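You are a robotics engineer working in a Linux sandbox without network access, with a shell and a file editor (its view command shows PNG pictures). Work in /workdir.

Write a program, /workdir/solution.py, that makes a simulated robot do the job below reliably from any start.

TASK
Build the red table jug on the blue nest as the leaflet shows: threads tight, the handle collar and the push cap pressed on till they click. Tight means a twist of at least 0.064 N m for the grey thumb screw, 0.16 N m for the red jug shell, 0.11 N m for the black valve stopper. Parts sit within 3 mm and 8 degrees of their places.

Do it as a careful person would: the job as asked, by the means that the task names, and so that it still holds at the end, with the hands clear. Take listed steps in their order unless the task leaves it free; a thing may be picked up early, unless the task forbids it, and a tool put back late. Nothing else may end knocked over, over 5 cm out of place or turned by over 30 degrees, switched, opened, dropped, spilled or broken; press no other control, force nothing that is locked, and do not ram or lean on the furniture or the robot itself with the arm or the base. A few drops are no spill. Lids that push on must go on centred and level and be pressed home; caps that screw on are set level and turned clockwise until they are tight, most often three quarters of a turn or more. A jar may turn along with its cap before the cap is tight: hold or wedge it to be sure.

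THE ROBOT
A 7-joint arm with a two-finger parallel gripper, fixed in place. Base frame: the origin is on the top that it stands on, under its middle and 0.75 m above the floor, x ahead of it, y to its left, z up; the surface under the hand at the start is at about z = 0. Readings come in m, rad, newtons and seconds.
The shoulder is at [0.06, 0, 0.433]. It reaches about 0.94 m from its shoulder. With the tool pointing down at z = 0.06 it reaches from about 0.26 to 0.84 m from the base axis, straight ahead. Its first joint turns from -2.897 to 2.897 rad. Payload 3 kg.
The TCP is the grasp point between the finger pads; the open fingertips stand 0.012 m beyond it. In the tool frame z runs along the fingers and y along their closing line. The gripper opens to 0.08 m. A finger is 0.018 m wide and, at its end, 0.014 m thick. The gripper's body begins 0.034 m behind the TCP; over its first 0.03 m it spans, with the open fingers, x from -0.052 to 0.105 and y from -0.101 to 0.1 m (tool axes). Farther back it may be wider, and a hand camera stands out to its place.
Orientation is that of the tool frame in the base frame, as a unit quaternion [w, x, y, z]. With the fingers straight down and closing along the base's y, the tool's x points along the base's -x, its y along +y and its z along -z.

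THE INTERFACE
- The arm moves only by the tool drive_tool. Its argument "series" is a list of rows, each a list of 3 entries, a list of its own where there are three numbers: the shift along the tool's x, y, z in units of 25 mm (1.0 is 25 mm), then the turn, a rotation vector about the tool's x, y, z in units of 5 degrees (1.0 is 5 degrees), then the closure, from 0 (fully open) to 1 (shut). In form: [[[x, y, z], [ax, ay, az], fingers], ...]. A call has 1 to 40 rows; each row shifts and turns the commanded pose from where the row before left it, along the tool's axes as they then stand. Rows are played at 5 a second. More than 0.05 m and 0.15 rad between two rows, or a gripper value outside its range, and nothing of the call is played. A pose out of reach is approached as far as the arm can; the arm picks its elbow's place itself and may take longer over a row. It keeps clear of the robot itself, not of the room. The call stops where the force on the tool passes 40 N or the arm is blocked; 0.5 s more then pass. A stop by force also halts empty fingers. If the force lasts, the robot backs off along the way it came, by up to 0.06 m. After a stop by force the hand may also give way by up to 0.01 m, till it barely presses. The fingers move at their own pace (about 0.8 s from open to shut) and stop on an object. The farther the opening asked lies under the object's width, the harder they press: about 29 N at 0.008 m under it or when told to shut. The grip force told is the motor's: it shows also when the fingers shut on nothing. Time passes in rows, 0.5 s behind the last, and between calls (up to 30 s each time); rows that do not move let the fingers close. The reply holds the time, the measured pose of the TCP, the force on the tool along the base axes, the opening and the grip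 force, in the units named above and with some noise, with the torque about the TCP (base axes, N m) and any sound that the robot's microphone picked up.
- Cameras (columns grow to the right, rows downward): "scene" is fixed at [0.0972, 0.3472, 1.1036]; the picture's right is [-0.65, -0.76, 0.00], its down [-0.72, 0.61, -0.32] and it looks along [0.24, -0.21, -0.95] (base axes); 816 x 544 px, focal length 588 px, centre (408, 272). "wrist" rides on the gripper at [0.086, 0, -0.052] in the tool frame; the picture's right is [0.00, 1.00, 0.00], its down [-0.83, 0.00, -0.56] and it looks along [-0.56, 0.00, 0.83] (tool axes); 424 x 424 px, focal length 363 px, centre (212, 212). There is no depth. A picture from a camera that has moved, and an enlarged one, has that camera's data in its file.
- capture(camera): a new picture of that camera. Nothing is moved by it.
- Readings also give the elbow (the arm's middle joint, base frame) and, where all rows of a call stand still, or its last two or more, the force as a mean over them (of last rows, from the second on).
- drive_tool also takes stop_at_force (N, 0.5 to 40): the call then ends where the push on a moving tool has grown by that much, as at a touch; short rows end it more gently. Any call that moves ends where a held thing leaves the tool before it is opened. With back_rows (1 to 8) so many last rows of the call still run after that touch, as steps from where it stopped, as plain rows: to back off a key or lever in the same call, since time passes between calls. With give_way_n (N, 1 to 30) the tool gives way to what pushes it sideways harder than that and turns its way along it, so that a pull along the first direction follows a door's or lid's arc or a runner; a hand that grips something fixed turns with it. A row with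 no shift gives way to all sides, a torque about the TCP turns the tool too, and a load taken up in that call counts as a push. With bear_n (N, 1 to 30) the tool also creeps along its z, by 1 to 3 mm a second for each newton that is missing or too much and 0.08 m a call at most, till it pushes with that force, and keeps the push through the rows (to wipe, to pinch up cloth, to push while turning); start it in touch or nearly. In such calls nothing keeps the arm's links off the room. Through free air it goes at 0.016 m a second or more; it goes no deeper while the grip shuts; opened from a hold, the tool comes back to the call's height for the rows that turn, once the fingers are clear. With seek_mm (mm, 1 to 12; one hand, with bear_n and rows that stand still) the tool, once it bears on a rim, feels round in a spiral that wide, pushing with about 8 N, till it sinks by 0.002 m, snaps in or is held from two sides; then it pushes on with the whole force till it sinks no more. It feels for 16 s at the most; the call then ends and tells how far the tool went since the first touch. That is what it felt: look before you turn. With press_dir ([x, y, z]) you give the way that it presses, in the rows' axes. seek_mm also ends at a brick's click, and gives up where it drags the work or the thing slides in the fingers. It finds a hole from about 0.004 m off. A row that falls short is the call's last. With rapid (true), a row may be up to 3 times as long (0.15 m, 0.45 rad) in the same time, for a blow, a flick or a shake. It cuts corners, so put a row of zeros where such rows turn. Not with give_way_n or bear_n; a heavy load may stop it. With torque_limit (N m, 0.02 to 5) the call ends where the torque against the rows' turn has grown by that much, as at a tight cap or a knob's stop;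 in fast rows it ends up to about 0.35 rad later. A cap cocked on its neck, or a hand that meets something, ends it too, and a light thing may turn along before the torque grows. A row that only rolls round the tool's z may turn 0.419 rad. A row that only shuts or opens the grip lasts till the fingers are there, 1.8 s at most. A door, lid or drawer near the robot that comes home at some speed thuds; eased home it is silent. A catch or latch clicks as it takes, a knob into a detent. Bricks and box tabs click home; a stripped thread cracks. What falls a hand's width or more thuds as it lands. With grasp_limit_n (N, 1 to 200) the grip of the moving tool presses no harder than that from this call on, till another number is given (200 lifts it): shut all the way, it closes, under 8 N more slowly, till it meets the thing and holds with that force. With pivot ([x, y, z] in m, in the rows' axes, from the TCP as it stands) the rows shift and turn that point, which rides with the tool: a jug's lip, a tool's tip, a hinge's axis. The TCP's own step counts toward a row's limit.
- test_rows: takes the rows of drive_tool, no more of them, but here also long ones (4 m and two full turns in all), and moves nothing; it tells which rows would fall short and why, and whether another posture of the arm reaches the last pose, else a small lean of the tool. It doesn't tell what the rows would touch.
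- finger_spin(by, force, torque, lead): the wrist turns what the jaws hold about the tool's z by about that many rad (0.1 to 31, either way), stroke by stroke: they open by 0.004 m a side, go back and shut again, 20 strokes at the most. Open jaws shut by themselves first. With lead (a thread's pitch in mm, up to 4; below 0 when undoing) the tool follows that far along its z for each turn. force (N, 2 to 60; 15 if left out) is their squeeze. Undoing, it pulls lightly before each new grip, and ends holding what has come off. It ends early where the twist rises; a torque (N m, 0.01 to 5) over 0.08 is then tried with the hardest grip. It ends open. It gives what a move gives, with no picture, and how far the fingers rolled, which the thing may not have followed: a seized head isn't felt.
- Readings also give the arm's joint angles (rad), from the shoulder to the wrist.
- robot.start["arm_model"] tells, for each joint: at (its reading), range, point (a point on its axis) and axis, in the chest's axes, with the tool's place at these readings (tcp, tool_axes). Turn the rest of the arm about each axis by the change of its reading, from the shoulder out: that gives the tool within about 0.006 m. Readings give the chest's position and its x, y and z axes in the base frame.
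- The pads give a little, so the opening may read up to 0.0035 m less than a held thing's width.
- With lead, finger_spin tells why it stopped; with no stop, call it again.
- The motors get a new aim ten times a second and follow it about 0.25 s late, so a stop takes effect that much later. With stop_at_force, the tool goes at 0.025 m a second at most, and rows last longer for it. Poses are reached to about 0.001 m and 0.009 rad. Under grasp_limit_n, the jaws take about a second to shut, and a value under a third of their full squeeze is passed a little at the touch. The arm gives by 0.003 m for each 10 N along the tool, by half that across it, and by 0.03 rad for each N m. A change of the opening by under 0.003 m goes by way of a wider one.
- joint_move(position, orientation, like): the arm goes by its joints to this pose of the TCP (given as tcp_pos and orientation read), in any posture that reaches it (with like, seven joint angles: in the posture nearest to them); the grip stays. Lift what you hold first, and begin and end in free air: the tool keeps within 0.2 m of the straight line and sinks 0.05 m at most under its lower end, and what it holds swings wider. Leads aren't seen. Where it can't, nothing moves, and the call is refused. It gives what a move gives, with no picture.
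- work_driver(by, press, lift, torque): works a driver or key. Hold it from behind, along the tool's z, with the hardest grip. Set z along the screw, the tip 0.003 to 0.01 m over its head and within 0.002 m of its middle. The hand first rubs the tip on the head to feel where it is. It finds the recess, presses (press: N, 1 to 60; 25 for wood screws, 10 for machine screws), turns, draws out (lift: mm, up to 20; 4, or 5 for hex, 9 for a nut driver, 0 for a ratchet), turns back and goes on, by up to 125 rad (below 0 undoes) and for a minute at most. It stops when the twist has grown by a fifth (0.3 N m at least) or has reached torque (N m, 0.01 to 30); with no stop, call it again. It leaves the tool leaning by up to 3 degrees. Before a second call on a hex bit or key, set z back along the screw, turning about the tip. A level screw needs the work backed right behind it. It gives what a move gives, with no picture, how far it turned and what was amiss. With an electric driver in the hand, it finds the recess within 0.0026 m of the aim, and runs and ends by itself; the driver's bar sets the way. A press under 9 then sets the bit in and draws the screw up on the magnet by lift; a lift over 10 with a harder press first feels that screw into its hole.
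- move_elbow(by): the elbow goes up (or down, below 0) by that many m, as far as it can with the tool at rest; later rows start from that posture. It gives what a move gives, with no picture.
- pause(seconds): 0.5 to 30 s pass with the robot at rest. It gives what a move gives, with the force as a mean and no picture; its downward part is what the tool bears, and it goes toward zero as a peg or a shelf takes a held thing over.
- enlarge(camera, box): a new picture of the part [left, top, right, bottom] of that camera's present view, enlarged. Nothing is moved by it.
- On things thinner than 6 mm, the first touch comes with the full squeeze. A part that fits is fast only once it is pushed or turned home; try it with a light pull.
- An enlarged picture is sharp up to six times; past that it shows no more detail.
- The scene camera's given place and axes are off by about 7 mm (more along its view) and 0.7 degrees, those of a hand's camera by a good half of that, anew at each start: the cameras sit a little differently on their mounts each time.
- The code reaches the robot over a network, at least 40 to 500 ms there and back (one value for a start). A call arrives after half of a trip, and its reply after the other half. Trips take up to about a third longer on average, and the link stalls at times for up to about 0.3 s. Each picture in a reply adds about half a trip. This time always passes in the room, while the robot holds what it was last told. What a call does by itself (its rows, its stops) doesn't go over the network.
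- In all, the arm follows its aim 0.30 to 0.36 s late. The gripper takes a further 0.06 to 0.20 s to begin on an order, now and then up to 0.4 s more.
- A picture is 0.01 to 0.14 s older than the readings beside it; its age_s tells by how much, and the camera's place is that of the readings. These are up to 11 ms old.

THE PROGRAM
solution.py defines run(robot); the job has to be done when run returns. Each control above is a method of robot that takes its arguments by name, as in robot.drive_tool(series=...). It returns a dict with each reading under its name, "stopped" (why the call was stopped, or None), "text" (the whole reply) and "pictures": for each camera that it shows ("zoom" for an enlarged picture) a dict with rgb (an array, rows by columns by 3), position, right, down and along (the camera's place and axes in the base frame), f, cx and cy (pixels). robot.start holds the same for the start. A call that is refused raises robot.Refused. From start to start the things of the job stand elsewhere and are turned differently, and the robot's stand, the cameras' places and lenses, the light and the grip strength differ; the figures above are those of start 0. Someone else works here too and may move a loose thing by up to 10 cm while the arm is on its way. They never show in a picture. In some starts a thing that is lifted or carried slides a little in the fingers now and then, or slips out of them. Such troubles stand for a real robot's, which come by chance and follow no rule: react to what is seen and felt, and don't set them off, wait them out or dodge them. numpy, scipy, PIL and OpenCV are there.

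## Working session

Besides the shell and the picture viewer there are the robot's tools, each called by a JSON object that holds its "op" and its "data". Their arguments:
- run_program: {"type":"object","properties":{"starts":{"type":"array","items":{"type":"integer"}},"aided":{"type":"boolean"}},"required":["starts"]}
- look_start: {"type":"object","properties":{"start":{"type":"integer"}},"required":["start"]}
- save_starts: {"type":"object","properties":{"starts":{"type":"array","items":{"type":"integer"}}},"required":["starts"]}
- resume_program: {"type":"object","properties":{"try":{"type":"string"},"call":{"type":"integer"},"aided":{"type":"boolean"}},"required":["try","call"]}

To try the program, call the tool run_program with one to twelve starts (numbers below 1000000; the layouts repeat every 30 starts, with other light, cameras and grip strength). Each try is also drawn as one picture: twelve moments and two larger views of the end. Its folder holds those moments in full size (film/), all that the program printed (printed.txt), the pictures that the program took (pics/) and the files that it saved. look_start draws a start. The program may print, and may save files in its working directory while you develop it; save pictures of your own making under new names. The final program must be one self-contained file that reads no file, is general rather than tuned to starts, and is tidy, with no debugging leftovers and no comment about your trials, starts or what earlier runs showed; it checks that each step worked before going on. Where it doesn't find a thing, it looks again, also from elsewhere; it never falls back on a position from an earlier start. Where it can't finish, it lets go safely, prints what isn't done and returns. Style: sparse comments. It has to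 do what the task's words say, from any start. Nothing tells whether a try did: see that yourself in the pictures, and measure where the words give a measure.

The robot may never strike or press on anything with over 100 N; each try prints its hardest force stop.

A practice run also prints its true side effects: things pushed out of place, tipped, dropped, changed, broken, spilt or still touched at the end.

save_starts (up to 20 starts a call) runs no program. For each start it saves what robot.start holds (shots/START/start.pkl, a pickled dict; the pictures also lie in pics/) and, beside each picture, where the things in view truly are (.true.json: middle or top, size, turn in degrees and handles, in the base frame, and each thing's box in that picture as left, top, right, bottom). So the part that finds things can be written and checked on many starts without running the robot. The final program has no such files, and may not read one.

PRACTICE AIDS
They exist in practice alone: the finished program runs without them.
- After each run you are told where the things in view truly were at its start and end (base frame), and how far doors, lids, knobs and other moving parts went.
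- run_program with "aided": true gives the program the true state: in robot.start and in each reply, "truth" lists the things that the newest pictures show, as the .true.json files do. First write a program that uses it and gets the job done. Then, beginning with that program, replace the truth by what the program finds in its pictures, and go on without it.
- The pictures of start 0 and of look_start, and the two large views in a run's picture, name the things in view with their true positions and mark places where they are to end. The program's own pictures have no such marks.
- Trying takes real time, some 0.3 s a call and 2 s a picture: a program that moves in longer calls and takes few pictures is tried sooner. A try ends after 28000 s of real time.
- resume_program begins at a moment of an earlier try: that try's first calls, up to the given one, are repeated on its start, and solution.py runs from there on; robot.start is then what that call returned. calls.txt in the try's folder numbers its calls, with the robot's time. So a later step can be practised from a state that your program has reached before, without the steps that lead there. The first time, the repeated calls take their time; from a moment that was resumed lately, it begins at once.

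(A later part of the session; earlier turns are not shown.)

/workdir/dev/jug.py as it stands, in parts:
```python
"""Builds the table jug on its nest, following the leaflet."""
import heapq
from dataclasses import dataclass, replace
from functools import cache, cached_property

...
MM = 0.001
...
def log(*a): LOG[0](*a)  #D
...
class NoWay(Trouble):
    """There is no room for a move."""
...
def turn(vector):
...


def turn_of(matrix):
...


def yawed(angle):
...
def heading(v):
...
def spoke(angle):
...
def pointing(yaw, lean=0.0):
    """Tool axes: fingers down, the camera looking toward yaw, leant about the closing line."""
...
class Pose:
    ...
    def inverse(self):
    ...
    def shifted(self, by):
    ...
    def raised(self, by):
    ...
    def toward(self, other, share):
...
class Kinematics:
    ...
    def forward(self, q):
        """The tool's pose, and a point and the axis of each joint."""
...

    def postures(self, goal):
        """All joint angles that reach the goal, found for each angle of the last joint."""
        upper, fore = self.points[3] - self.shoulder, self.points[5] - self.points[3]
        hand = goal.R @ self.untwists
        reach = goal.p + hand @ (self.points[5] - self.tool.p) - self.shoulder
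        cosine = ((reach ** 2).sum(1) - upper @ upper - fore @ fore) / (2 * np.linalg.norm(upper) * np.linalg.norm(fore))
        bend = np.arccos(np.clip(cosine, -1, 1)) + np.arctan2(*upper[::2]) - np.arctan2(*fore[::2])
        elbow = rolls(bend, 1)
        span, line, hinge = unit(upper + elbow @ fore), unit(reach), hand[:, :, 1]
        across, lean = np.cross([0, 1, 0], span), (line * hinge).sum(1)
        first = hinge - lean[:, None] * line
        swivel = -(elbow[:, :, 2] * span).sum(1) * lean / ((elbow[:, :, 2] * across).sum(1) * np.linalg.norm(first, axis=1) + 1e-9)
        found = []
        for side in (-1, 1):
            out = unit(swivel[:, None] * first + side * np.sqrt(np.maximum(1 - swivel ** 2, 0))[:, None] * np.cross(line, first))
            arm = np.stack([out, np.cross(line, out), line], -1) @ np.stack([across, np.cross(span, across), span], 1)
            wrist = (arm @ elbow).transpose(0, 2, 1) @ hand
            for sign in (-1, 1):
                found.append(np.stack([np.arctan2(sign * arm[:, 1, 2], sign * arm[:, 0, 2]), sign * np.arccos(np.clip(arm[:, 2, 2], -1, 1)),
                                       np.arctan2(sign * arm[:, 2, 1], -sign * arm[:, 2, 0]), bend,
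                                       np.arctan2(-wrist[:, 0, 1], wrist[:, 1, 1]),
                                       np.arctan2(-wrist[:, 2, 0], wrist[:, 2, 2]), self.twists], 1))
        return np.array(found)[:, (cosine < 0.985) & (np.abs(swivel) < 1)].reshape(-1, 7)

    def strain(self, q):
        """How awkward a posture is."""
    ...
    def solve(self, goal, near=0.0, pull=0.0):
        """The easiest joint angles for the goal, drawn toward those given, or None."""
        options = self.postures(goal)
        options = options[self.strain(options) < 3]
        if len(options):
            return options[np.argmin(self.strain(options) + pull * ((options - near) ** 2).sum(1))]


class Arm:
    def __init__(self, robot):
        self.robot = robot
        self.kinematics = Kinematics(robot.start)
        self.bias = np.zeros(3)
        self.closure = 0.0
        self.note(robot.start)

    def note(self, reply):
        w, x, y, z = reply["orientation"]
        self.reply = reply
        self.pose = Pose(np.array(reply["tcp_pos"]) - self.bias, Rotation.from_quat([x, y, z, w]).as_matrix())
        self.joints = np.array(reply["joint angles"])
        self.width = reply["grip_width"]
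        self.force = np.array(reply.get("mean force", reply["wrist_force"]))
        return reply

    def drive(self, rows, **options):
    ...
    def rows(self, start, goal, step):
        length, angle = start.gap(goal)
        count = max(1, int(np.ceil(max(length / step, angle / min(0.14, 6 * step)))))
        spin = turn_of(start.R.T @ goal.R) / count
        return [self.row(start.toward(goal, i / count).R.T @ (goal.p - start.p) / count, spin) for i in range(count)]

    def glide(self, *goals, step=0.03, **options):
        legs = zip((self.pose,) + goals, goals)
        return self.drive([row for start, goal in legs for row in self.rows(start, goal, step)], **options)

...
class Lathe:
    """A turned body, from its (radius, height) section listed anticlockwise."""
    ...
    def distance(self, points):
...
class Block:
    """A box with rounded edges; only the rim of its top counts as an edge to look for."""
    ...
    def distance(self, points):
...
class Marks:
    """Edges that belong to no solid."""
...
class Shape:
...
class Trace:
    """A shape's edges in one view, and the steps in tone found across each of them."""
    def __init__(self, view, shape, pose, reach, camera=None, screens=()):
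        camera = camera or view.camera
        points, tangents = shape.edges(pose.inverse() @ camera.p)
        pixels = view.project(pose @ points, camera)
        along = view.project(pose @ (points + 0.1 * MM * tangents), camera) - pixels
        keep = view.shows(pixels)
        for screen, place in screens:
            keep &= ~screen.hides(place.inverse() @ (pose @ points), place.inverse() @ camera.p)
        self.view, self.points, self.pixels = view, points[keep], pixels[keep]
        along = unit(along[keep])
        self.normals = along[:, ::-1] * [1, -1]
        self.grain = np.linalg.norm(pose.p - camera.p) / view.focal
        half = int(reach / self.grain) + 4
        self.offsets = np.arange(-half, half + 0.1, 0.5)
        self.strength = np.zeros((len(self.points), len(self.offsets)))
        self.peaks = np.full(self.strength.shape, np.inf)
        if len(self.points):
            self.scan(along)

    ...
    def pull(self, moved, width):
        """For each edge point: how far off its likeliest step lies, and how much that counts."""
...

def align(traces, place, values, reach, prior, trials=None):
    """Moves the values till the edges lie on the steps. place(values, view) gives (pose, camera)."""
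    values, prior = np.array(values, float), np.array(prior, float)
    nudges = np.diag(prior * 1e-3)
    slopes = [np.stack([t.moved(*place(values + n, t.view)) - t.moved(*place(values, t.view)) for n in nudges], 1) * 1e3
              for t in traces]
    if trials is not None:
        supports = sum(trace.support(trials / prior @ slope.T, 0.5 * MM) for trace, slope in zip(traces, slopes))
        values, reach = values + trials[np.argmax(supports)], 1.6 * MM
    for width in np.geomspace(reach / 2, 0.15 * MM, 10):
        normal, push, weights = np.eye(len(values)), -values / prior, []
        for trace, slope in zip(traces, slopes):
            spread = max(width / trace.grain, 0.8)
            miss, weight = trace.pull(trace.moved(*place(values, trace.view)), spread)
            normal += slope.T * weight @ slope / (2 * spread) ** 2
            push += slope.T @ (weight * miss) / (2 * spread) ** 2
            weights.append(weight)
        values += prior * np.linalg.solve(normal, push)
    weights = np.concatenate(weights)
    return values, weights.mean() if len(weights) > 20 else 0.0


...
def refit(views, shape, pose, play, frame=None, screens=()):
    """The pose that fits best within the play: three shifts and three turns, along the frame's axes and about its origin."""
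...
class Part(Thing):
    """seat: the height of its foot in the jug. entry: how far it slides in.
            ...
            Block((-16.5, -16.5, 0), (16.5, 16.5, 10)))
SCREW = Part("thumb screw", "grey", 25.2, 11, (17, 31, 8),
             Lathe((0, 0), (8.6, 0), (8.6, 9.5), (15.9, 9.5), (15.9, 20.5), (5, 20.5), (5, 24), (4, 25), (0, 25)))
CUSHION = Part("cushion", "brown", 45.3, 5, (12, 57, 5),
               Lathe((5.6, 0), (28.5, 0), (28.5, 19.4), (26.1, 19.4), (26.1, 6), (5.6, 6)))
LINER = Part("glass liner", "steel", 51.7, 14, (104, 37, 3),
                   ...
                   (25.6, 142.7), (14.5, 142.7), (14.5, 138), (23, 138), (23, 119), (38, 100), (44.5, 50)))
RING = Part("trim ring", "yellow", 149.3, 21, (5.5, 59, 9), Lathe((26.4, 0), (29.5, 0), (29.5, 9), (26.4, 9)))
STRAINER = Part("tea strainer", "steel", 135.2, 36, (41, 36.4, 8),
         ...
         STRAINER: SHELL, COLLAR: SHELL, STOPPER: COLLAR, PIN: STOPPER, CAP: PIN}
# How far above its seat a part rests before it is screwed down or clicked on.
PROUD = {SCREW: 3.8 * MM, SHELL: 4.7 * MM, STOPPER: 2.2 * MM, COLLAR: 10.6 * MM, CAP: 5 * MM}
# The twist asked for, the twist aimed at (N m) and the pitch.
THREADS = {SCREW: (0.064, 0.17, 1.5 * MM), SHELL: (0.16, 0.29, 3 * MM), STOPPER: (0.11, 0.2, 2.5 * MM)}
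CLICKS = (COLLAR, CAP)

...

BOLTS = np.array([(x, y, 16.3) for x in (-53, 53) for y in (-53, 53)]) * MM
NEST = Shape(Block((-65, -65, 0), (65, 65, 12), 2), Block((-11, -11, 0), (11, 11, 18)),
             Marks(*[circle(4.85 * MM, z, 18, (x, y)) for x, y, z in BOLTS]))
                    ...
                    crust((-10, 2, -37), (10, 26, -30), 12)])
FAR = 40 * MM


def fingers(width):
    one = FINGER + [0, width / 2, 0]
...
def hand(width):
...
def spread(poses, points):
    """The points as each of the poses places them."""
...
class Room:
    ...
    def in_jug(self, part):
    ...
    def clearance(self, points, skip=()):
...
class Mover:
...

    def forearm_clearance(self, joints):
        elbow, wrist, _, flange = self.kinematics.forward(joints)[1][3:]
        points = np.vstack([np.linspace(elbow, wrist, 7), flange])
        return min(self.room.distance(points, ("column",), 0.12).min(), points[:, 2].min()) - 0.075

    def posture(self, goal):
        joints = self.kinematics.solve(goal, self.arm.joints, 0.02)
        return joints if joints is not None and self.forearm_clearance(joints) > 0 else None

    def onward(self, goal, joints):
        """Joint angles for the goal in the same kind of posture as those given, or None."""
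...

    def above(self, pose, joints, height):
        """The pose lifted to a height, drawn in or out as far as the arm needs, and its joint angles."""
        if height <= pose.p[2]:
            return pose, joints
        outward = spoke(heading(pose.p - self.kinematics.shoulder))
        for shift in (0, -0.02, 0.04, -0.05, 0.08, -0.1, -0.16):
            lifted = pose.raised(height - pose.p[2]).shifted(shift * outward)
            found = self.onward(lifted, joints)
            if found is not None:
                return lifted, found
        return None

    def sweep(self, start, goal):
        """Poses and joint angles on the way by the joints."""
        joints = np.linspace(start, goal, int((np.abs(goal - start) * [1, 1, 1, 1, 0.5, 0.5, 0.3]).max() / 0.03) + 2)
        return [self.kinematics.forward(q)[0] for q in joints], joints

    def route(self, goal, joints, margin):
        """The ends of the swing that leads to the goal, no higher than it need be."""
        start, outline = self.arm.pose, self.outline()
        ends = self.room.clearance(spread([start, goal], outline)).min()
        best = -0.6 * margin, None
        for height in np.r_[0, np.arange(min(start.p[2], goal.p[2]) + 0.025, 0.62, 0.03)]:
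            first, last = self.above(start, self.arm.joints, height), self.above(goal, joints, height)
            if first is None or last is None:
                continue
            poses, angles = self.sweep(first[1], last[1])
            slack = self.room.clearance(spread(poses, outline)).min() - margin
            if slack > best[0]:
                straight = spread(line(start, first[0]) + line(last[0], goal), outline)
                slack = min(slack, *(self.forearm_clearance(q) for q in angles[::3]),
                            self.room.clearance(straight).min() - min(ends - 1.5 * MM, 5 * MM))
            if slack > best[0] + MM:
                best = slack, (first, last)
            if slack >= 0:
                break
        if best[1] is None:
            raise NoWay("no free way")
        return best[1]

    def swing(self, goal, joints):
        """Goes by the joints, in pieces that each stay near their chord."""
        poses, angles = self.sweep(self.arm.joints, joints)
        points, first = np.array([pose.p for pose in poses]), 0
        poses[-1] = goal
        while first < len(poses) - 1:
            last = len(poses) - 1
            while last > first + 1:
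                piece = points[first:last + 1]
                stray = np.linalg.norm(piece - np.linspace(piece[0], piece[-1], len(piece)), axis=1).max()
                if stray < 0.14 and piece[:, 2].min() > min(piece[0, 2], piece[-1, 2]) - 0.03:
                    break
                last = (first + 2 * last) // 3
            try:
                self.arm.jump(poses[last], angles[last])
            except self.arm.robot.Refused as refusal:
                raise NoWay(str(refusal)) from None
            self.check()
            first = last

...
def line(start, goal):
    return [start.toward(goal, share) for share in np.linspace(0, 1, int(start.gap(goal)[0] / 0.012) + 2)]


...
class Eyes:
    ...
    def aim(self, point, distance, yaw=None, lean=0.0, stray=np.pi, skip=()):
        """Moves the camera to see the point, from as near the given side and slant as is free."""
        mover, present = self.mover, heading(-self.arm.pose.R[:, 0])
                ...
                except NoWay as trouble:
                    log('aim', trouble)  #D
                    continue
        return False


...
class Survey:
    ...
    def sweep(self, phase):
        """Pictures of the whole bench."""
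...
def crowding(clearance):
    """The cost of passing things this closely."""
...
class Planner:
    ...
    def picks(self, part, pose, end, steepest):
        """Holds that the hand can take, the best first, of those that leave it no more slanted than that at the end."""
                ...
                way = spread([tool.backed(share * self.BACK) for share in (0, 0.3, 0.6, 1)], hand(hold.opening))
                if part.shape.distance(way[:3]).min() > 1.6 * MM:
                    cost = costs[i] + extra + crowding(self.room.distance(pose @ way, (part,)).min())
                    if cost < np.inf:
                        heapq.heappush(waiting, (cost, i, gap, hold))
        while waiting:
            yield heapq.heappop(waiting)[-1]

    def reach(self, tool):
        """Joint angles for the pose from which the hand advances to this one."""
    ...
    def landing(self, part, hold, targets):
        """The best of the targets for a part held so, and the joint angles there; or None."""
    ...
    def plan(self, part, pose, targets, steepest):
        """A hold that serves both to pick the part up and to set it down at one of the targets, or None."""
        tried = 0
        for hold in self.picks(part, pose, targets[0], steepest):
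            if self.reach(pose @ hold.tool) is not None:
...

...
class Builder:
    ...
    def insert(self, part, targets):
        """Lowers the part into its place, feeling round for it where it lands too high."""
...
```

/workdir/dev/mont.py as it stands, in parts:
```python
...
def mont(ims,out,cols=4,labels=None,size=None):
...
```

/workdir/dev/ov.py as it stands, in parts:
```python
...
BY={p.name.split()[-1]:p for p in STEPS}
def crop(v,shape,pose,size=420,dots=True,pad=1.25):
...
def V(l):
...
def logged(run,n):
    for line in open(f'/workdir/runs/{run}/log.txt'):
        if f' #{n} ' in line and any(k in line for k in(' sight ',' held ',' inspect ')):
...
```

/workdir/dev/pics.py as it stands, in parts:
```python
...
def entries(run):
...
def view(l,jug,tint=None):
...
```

View /workdir/view/m.png

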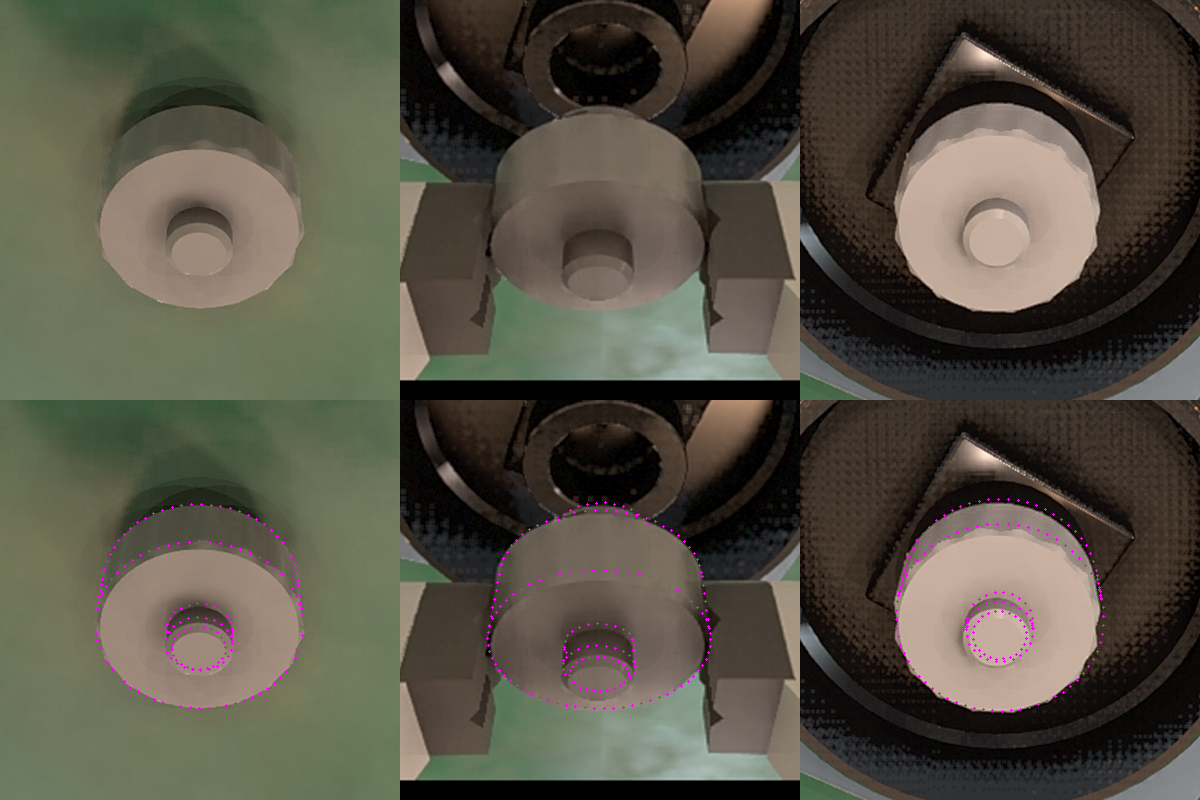

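```bash
cd /workdir && python3 - <<'P'
import sys; sys.path.insert(0,'/workdir/dev')
from ov import *
run='022_start1'; L={l['n']:l for l in entries(run)}; ims=[]
for name,n in (('foot',99),('strainer',533),('strainer',547),('liner',249),('gasket',281),('stopper',695)):
    p=logged(run,n)
    if n!=547: p.p[2]=0
    ims.append(crop(V(L[n]),BY[name].shape,p,430,1,1.0))
mont(ims,'/workdir/view/m.png',3)
P
```

```text
(no output)
```

View /workdir/view/m.png

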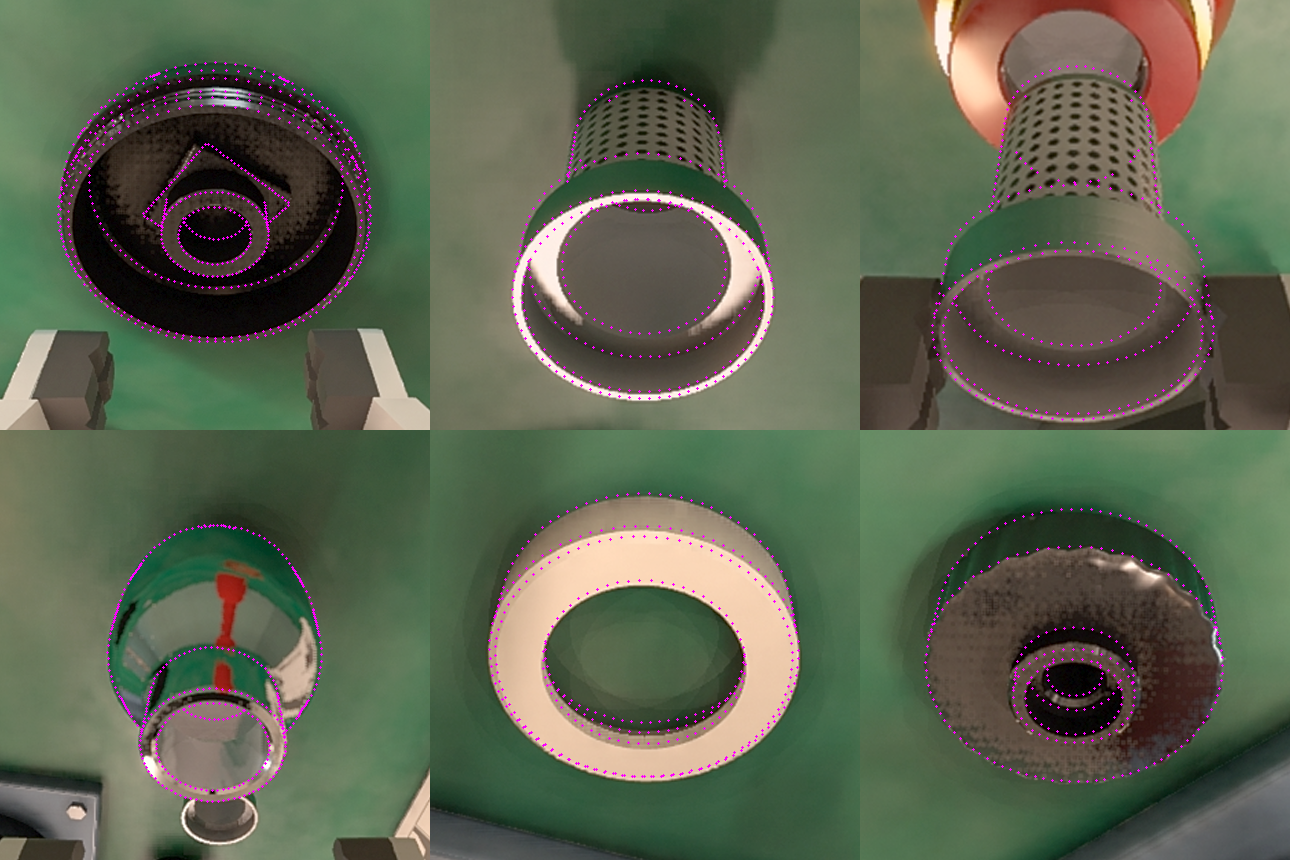

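```bash
cd /workdir && cat > dev/dims2.py <<'E'
import sys; sys.path.insert(0,'/workdir/dev')
from ov import *
import glob
def groups(runs,part):
    """[views, pose, zfree] per pick (two sights) and per inspection"""
    out=[]
    for run in runs:
        L={l['n']:l for l in entries(run)}; N=sorted(L); prev=None
        for line in open(f'/workdir/runs/{run}/log.txt'):
            w=line.split()
            if len(w)<4 or part.name not in line or w[2] not in('sight','inspect'): continue
            n=int(w[1][1:]); p=logged(run,n)
            if w[2]=='sight':
                if prev is not None and n-prev<4 and abs(p.p[2])<2.5*MM and float(w[-2])>.33:
                    t=[t for t in L[n]['truth'] or() if t['name'].endswith(part.name)]
                    if t and t[0]['tilt']==0: out.append([[V(L[prev]),V(L[n])],Pose(p.p*[1,1,0],yawed(np.radians(t[0]['yaw']))),False])
                prev=n
            elif n in L: out.append([[V(L[k]) for k in N[N.index(n)-1:N.index(n)+1]],p,True])
    return out
def score(G,shape,w=0.2*MM):
    s=n=0
    for views,pose,_ in G:
        for v in views:
            t=Trace(v,shape,pose,0.8*MM)
            if len(t.points): s+=t.pull(np.zeros(len(t.points)),max(w/t.grain,.8))[1].mean(); n+=1
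    return s/n
def repose(G,shape):
    for g in G: g[1]=refit(g[0],shape,g[1],[1*MM,1*MM,1*MM*g[2],0,0,0])[0]
def tune(G,make,x,names=None,rounds=3):
    x=np.array(x,float)
    for r in range(rounds):
        repose(G,make(*x)); base=score(G,make(*x)); print(r,round(base,3),x,flush=True)
        for i in range(len(x)):
            for d in (np.array([-.8,-.4,.4,.8]) if r<2 else np.array([-.2,.2]))+x[i]:
                y=x.copy(); y[i]=d; s=score(G,make(*y))
                if s>base+2e-4: base,x=s,y
    repose(G,make(*x)); print('end',round(score(G,make(*x)),3),x.round(2).tolist(),'z',[round(g[1].p[2]/MM,1) for g in G if g[2]]); return x
def show(G,shape,k=6):
    I=[(v,g[1]) for g in G for v in g[0]]; I=I[::max(len(I)//k,1)][:k]
    mont([crop(v,shape,p,400,1,1.0) for v,p in I],'/workdir/view/m.png',3)
E
python3 - <<'P'
import sys; sys.path.insert(0,'/workdir/dev')
from dims2 import *
runs=['022_start0','022_start1','022_start11']
G=groups(runs,SCREW); print(len(G))
def make(r0,z0,r1,z1,r2,z2,rn,zn,c): return Shape(Lathe((0,0),(8.6,0),(8.6,z0),(r0,z0),(r1,z1),(r2,z2),(rn,z2),(rn,zn-c),(rn-c,zn),(0,zn),plain=(4,)))
x=tune(G,make,[15.6,9.5,15.8,19,15.1,20,5,25.2,.8]); show(G,make(*x))
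P
```

```text
9
0 0.469 [15.6  9.5 15.8 19.  15.1 20.   5.  25.2  0.8]
1 0.571 [16.4  9.5 15.8 19.  15.1 20.   5.  24.8  0.8]
2 0.571 [16.4  9.5 15.8 19.  15.1 20.   5.  24.8  0.8]
end 0.591 [16.4, 9.5, 15.8, 19.0, 15.1, 20.0, 5.0, 24.8, 1.0] z [np.float64(30.6), np.float64(26.4), np.float64(30.8), np.float64(26.7), np.float64(30.2), np.float64(26.5)]
```

View /workdir/view/m.png

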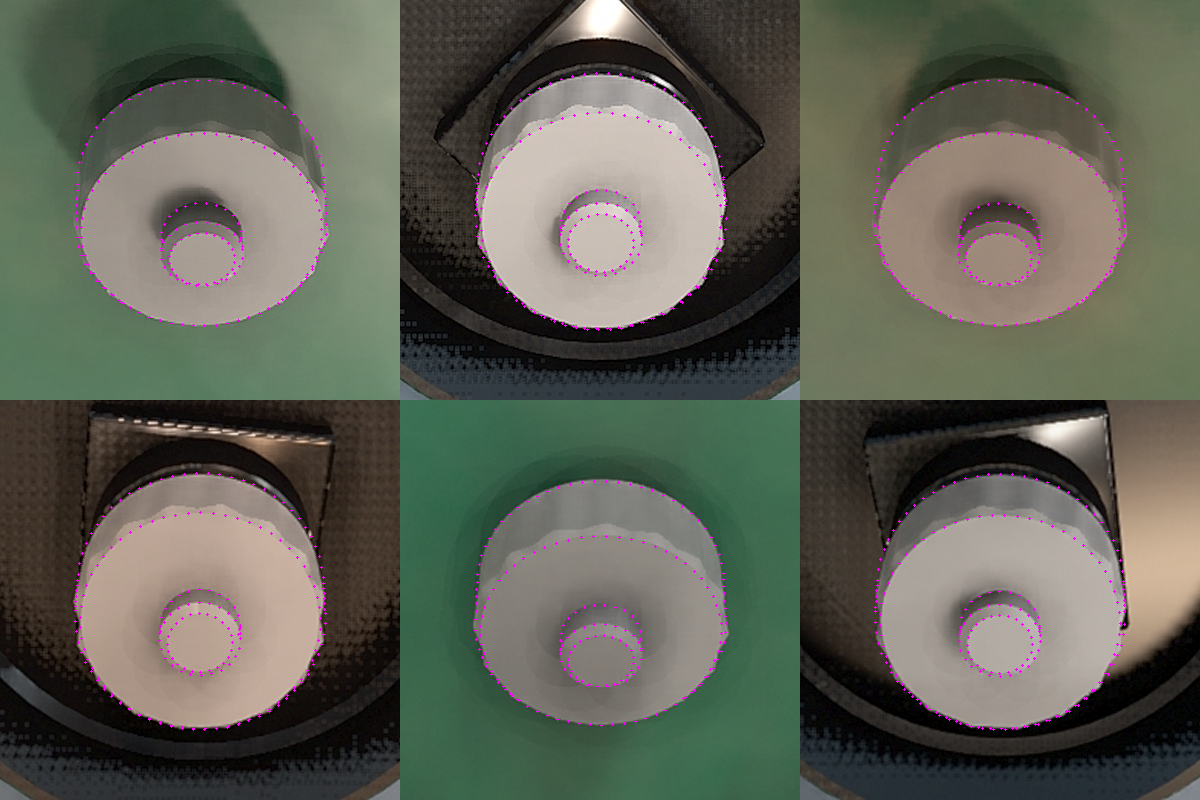

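```bash
cd /workdir && cp -r src /tmp/src_022 && cat > /tmp/ed.py <<'E'
import sys
def sub(f,a,b,n=1):
    p='/workdir/src/'+f+'.py'; s=open(p).read()
    assert s.count(a)>=1,(f,a[:70]); assert n!=1 or s.count(a)==1,(f,'multi',a[:70])
    open(p,'w').write(s.replace(a,b))
def func(f,start,end,new):
    """replace from the line starting with `start` up to (not including) the line starting with `end` (or EOF)"""
    p='/workdir/src/'+f+'.py'; s=open(p).read(); i=s.index(start); j=len(s) if end is None else s.index(end,i+1)
    open(p,'w').write(s[:i]+new+s[j:])
E
cp /tmp/ed.py dev/ed.py; python3 - <<'P'
import sys; sys.path.insert(0,'/workdir/dev')
from ed import *
# ---- core
sub('a_core','''    def postures(self, goal):''','''    def roomy(self, goal, slack=0.1):
        """Whether the elbow keeps this far from its stop, whichever way the wrist is swung."""
        upper, fore = self.points[3] - self.shoulder, self.points[5] - self.points[3]
        shoulder, wrist = goal.inverse() @ self.shoulder, self.points[5] - self.tool.p
        nearest = np.hypot(np.hypot(*shoulder[:2]) - wrist[0], shoulder[2] - wrist[2])
        return nearest > np.linalg.norm(upper + turn([0, self.high[3] - slack, 0]) @ fore)

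    def postures(self, goal):''')
sub('a_core','''        options = self.postures(goal)
        options = options[self.strain(options) < 3]''','''        options = self.postures(goal) if self.roomy(goal) else np.zeros((0, 7))
        options = options[self.strain(options) < 1.3]''')
sub('a_core','''        self.closure = 0.0
        self.note''','''        self.closure = 0.0
        self.sounds = []
        self.note''')
sub('a_core','''        self.force = np.array(reply.get("mean force", reply["wrist_force"]))
''','''        self.force = np.array(reply.get("mean force", reply["wrist_force"]))
        self.sounds += re.findall(r"\\w+", str(reply.get("heard") or ""))
''')
sub('a_core','import heapq\n','import heapq\nimport re\n')
sub('a_core','''    def glide(self''','''    def orbit_row(self, point, angle):
        """A row that turns the hand clockwise about the upright through a point."""
        step = self.pose.inverse() @ Pose(point, yawed(-angle)) @ self.pose.shifted(-point)
        return self.row(step.p, turn_of(step.R))

    def glide(self''')
# ---- parts
func('d_parts','SCREW = Part','CUSHION = Part','''SCREW = Part("thumb screw", "grey", 25.2, 11, (17, 31, 8),
             Lathe((0, 0), (8.6, 0), (8.6, 10), (16.3, 10), (15.8, 19.5), (15.1, 20.6), (5, 20.6), (5, 24.3), (4, 25.3), (0, 25.3),
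                   plain=(4,)))
''')
sub('d_parts','(5.5, 59, 9), Lathe((26.4','(4.5, 59, 9), Lathe((26.4')
func('d_parts','# How far above its seat','CLICKS =','''# How far above its seat a part rests before it is screwed down or clicked on.
PROUD = {SCREW: 3.8 * MM, SHELL: 4.7 * MM, STOPPER: 2.4 * MM, COLLAR: 2 * MM, CAP: 5 * MM}
# The twist asked for, the twist aimed at (N m), the pitch and the thread's length in radians.
THREADS = {SCREW: (0.064, 0.13, 1.5 * MM, 12.4), SHELL: (0.16, 0.25, 3 * MM, 9.2), STOPPER: (0.11, 0.16, 2.5 * MM, 5.8)}
''')
sub('d_parts','(x, y, 16.3)','(x, y, 15.7)'); sub('d_parts','(65, 65, 12), 2), Block((-11, -11, 0), (11, 11, 18))','(65, 65, 11.4), 2), Block((-11, -11, 0), (11, 11, 17.4))')
# ---- plan
func('e_plan','    def forearm_clearance','    def posture','''    def forearm_clearance(self, joints):
        _, points, axes = self.kinematics.forward(joints)
        elbow, wrist, _, flange = points[3:]
        bulge = wrist + 0.08 * axes[5]
        points = np.vstack([np.linspace(elbow, wrist, 7), np.linspace(wrist - 0.24 * axes[4], bulge, 6),
                            np.linspace(bulge, wrist, 3), np.linspace(wrist, flange - 0.107 * axes[6], 3)])
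        return min(self.room.distance(points, ("column",), 0.12).min(), points[:, 2].min()) - 0.07

''')
func('e_plan','    def above','    def sweep','''    def above(self, pose, joints, height):
        """The pose lifted to a height, drawn in or leant out as far as the arm needs, and its joint angles; or None."""
        if height <= pose.p[2]:
            return pose, joints
        outward, outline = spoke(heading(pose.p - self.kinematics.shoulder)), self.outline()
        least = min(self.room.clearance(pose @ outline) - 1.5 * MM, 5 * MM)
        for shift, lean in LIFTS:
            lifted = Pose(pose.p + UP * (height - pose.p[2]) + shift * outward, turn(lean * np.cross(UP, outward)) @ pose.R)
            found, way = self.onward(lifted, joints), line(pose, lifted)
            if (found is not None and all(self.kinematics.roomy(step, 0.05) for step in way[1:])
                    and self.room.clearance(spread(way, outline)).min() > least):
                return lifted, found
        return None

''')
func('e_plan','    def route','    def swing','''    def route(self, goal, joints, margin):
        """The ends of the swing that leads to the goal: low with a load, else over the heads of the parts."""
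        start, outline = self.arm.pose, self.outline()
        cruise = 0.19 if not len(self.load) and np.linalg.norm((goal.p - start.p)[:2]) > 0.1 else 0
        heights = np.r_[0, np.arange(min(start.p[2], goal.p[2]) + 0.025, 0.62, 0.03)]
        best = -0.6 * margin, None
        for height in sorted(heights, key=lambda height: max(height, min(start.p[2], goal.p[2])) < cruise):
            first = self.above(start, self.arm.joints, height)
            last = first and self.above(goal, joints, height)
            if last is None:
                continue
            poses, angles = self.sweep(first[1], last[1])
            slack = self.room.clearance(spread(poses, outline)).min() - margin
            if slack > best[0]:
                slack = min(slack, *(self.forearm_clearance(q) + 2 * MM for q in angles[::3]))
            if slack > best[0] + MM:
                best = slack, (first, last)
            if slack >= 0:
                break
        if best[1] is None:
            log('DUMP', 'route', goal, joints)  #D
            raise NoWay("no free way")
        return best[1]

''')
sub('e_plan','FAR = 40 * MM\n','''FAR = 40 * MM
LIFTS = ((0, 0), (-0.025, 0), (0, 0.25), (0.04, 0), (-0.05, 0), (0, 0.5), (0.04, 0.3), (-0.1, 0), (0.08, 0.1), (0.05, 0.6),
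         (-0.16, 0), (0.12, 0.4))
''')
sub('e_plan','''    return [start.toward(goal, share) for share in np.linspace(0, 1, int(start.gap(goal)[0] / 0.012) + 2)]''',
'''    length, angle = start.gap(goal)
    return [start.toward(goal, share) for share in np.linspace(0, 1, int((length + 0.1 * angle) / 0.012) + 2)]''')
sub('f_eyes','''                    log('aim', trouble)  #D
''','''                    if 'reach' not in str(trouble): log('aim', trouble)  #D
''')
# ---- grasp
func('i_grasp','''                if part.shape.distance(way[:3])''','''        while waiting:
            yield''','''                if part.shape.distance(way[:3]).min() > 1.6 * MM:
                    cost = costs[i] + extra + crowding(self.room.distance(pose @ way, (part,)).min())
                    joints = self.reach(pose @ tool) if cost < np.inf else None
                    if joints is not None:
                        heapq.heappush(waiting, (cost + self.mover.kinematics.strain(joints), i, gap, hold))
''')
func('i_grasp','''        tried = 0
''',None,'''        holds = itertools.islice(self.picks(part, pose, targets[0], steepest), 150)
        return next((hold for hold in holds if self.landing(part, hold, targets)), None)

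    def arc(self, part, spot):
        """The widest free clockwise stroke round the spot: its first pose and its angle. The hand leans only if it must."""
        step, best = 0.07, (0.5, None)
        jug = [thing for thing in STEPS if self.room.in_jug(thing)]
        outline = np.vstack([hand(part.width + 9 * MM), PALM + 7 * MM * UP])
        for lean in (0, 0.25, 0.4, 0.55):
            aside = 5 * MM * (lean > 0)
            depth = 12 * MM - (12 * MM - part.depth - (9 * MM - aside) * np.sin(lean)) / np.cos(lean)
            poses = [Pose(spot, pointing(heading(spot) + angle, lean)) @ Pose([aside, 0, -depth]) for angle in np.arange(3.15, -1.7, -step)]
            free = self.room.distance(spread(poses, outline), jug).min(1) > 7 * MM
            for i in np.flatnonzero(free):
                joints = self.mover.posture(poses[i])
                free[i] = joints is not None and abs(joints[2]) < 0.5 and self.mover.kinematics.roomy(poses[i].raised(0.035))
            for run, in ndimage.find_objects(ndimage.label(free)[0]):
                if (run.stop - run.start - 1) * step > best[0]:
                    best = (run.stop - run.start - 1) * step, poses[run.start]
            if best[0] > 1.3:
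                break
        if best[1] is None:
            raise NoWay(f"no room to turn the {part.name}")
        return best[1], min(best[0], 4.3)
''')
sub('a_core','import heapq\n','import heapq\nimport itertools\n')
# ---- vision
sub('c_vision','self.view, self.points, self.pixels = view, points[keep], pixels[keep]','self.view, self.points, self.tangents, self.pixels = view, points[keep], tangents[keep], pixels[keep]')
sub('c_vision','''def align(traces''','''def as_seen(view, shape, pose):
    """The shape's edges, moved onto the steps that the view shows beside them; None if it shows too few."""
    trace = Trace(view, shape, pose, 1.2 * MM)
    miss, weight = trace.pull(np.zeros(len(trace.points)), 0.8 * MM / trace.grain)
    depth = (pose @ trace.points - view.camera.p) @ view.camera.R[:, 2]
    shifts = trace.normals * (miss * depth / view.focal)[:, None] @ view.camera.R[:, :2].T
    keep = weight > 0.3
    return Shape(Marks(((trace.points + shifts @ pose.R)[keep], trace.tangents[keep]))) if keep.sum() > 25 else None


def align(traces''')
P
```

```text
(no output)
```

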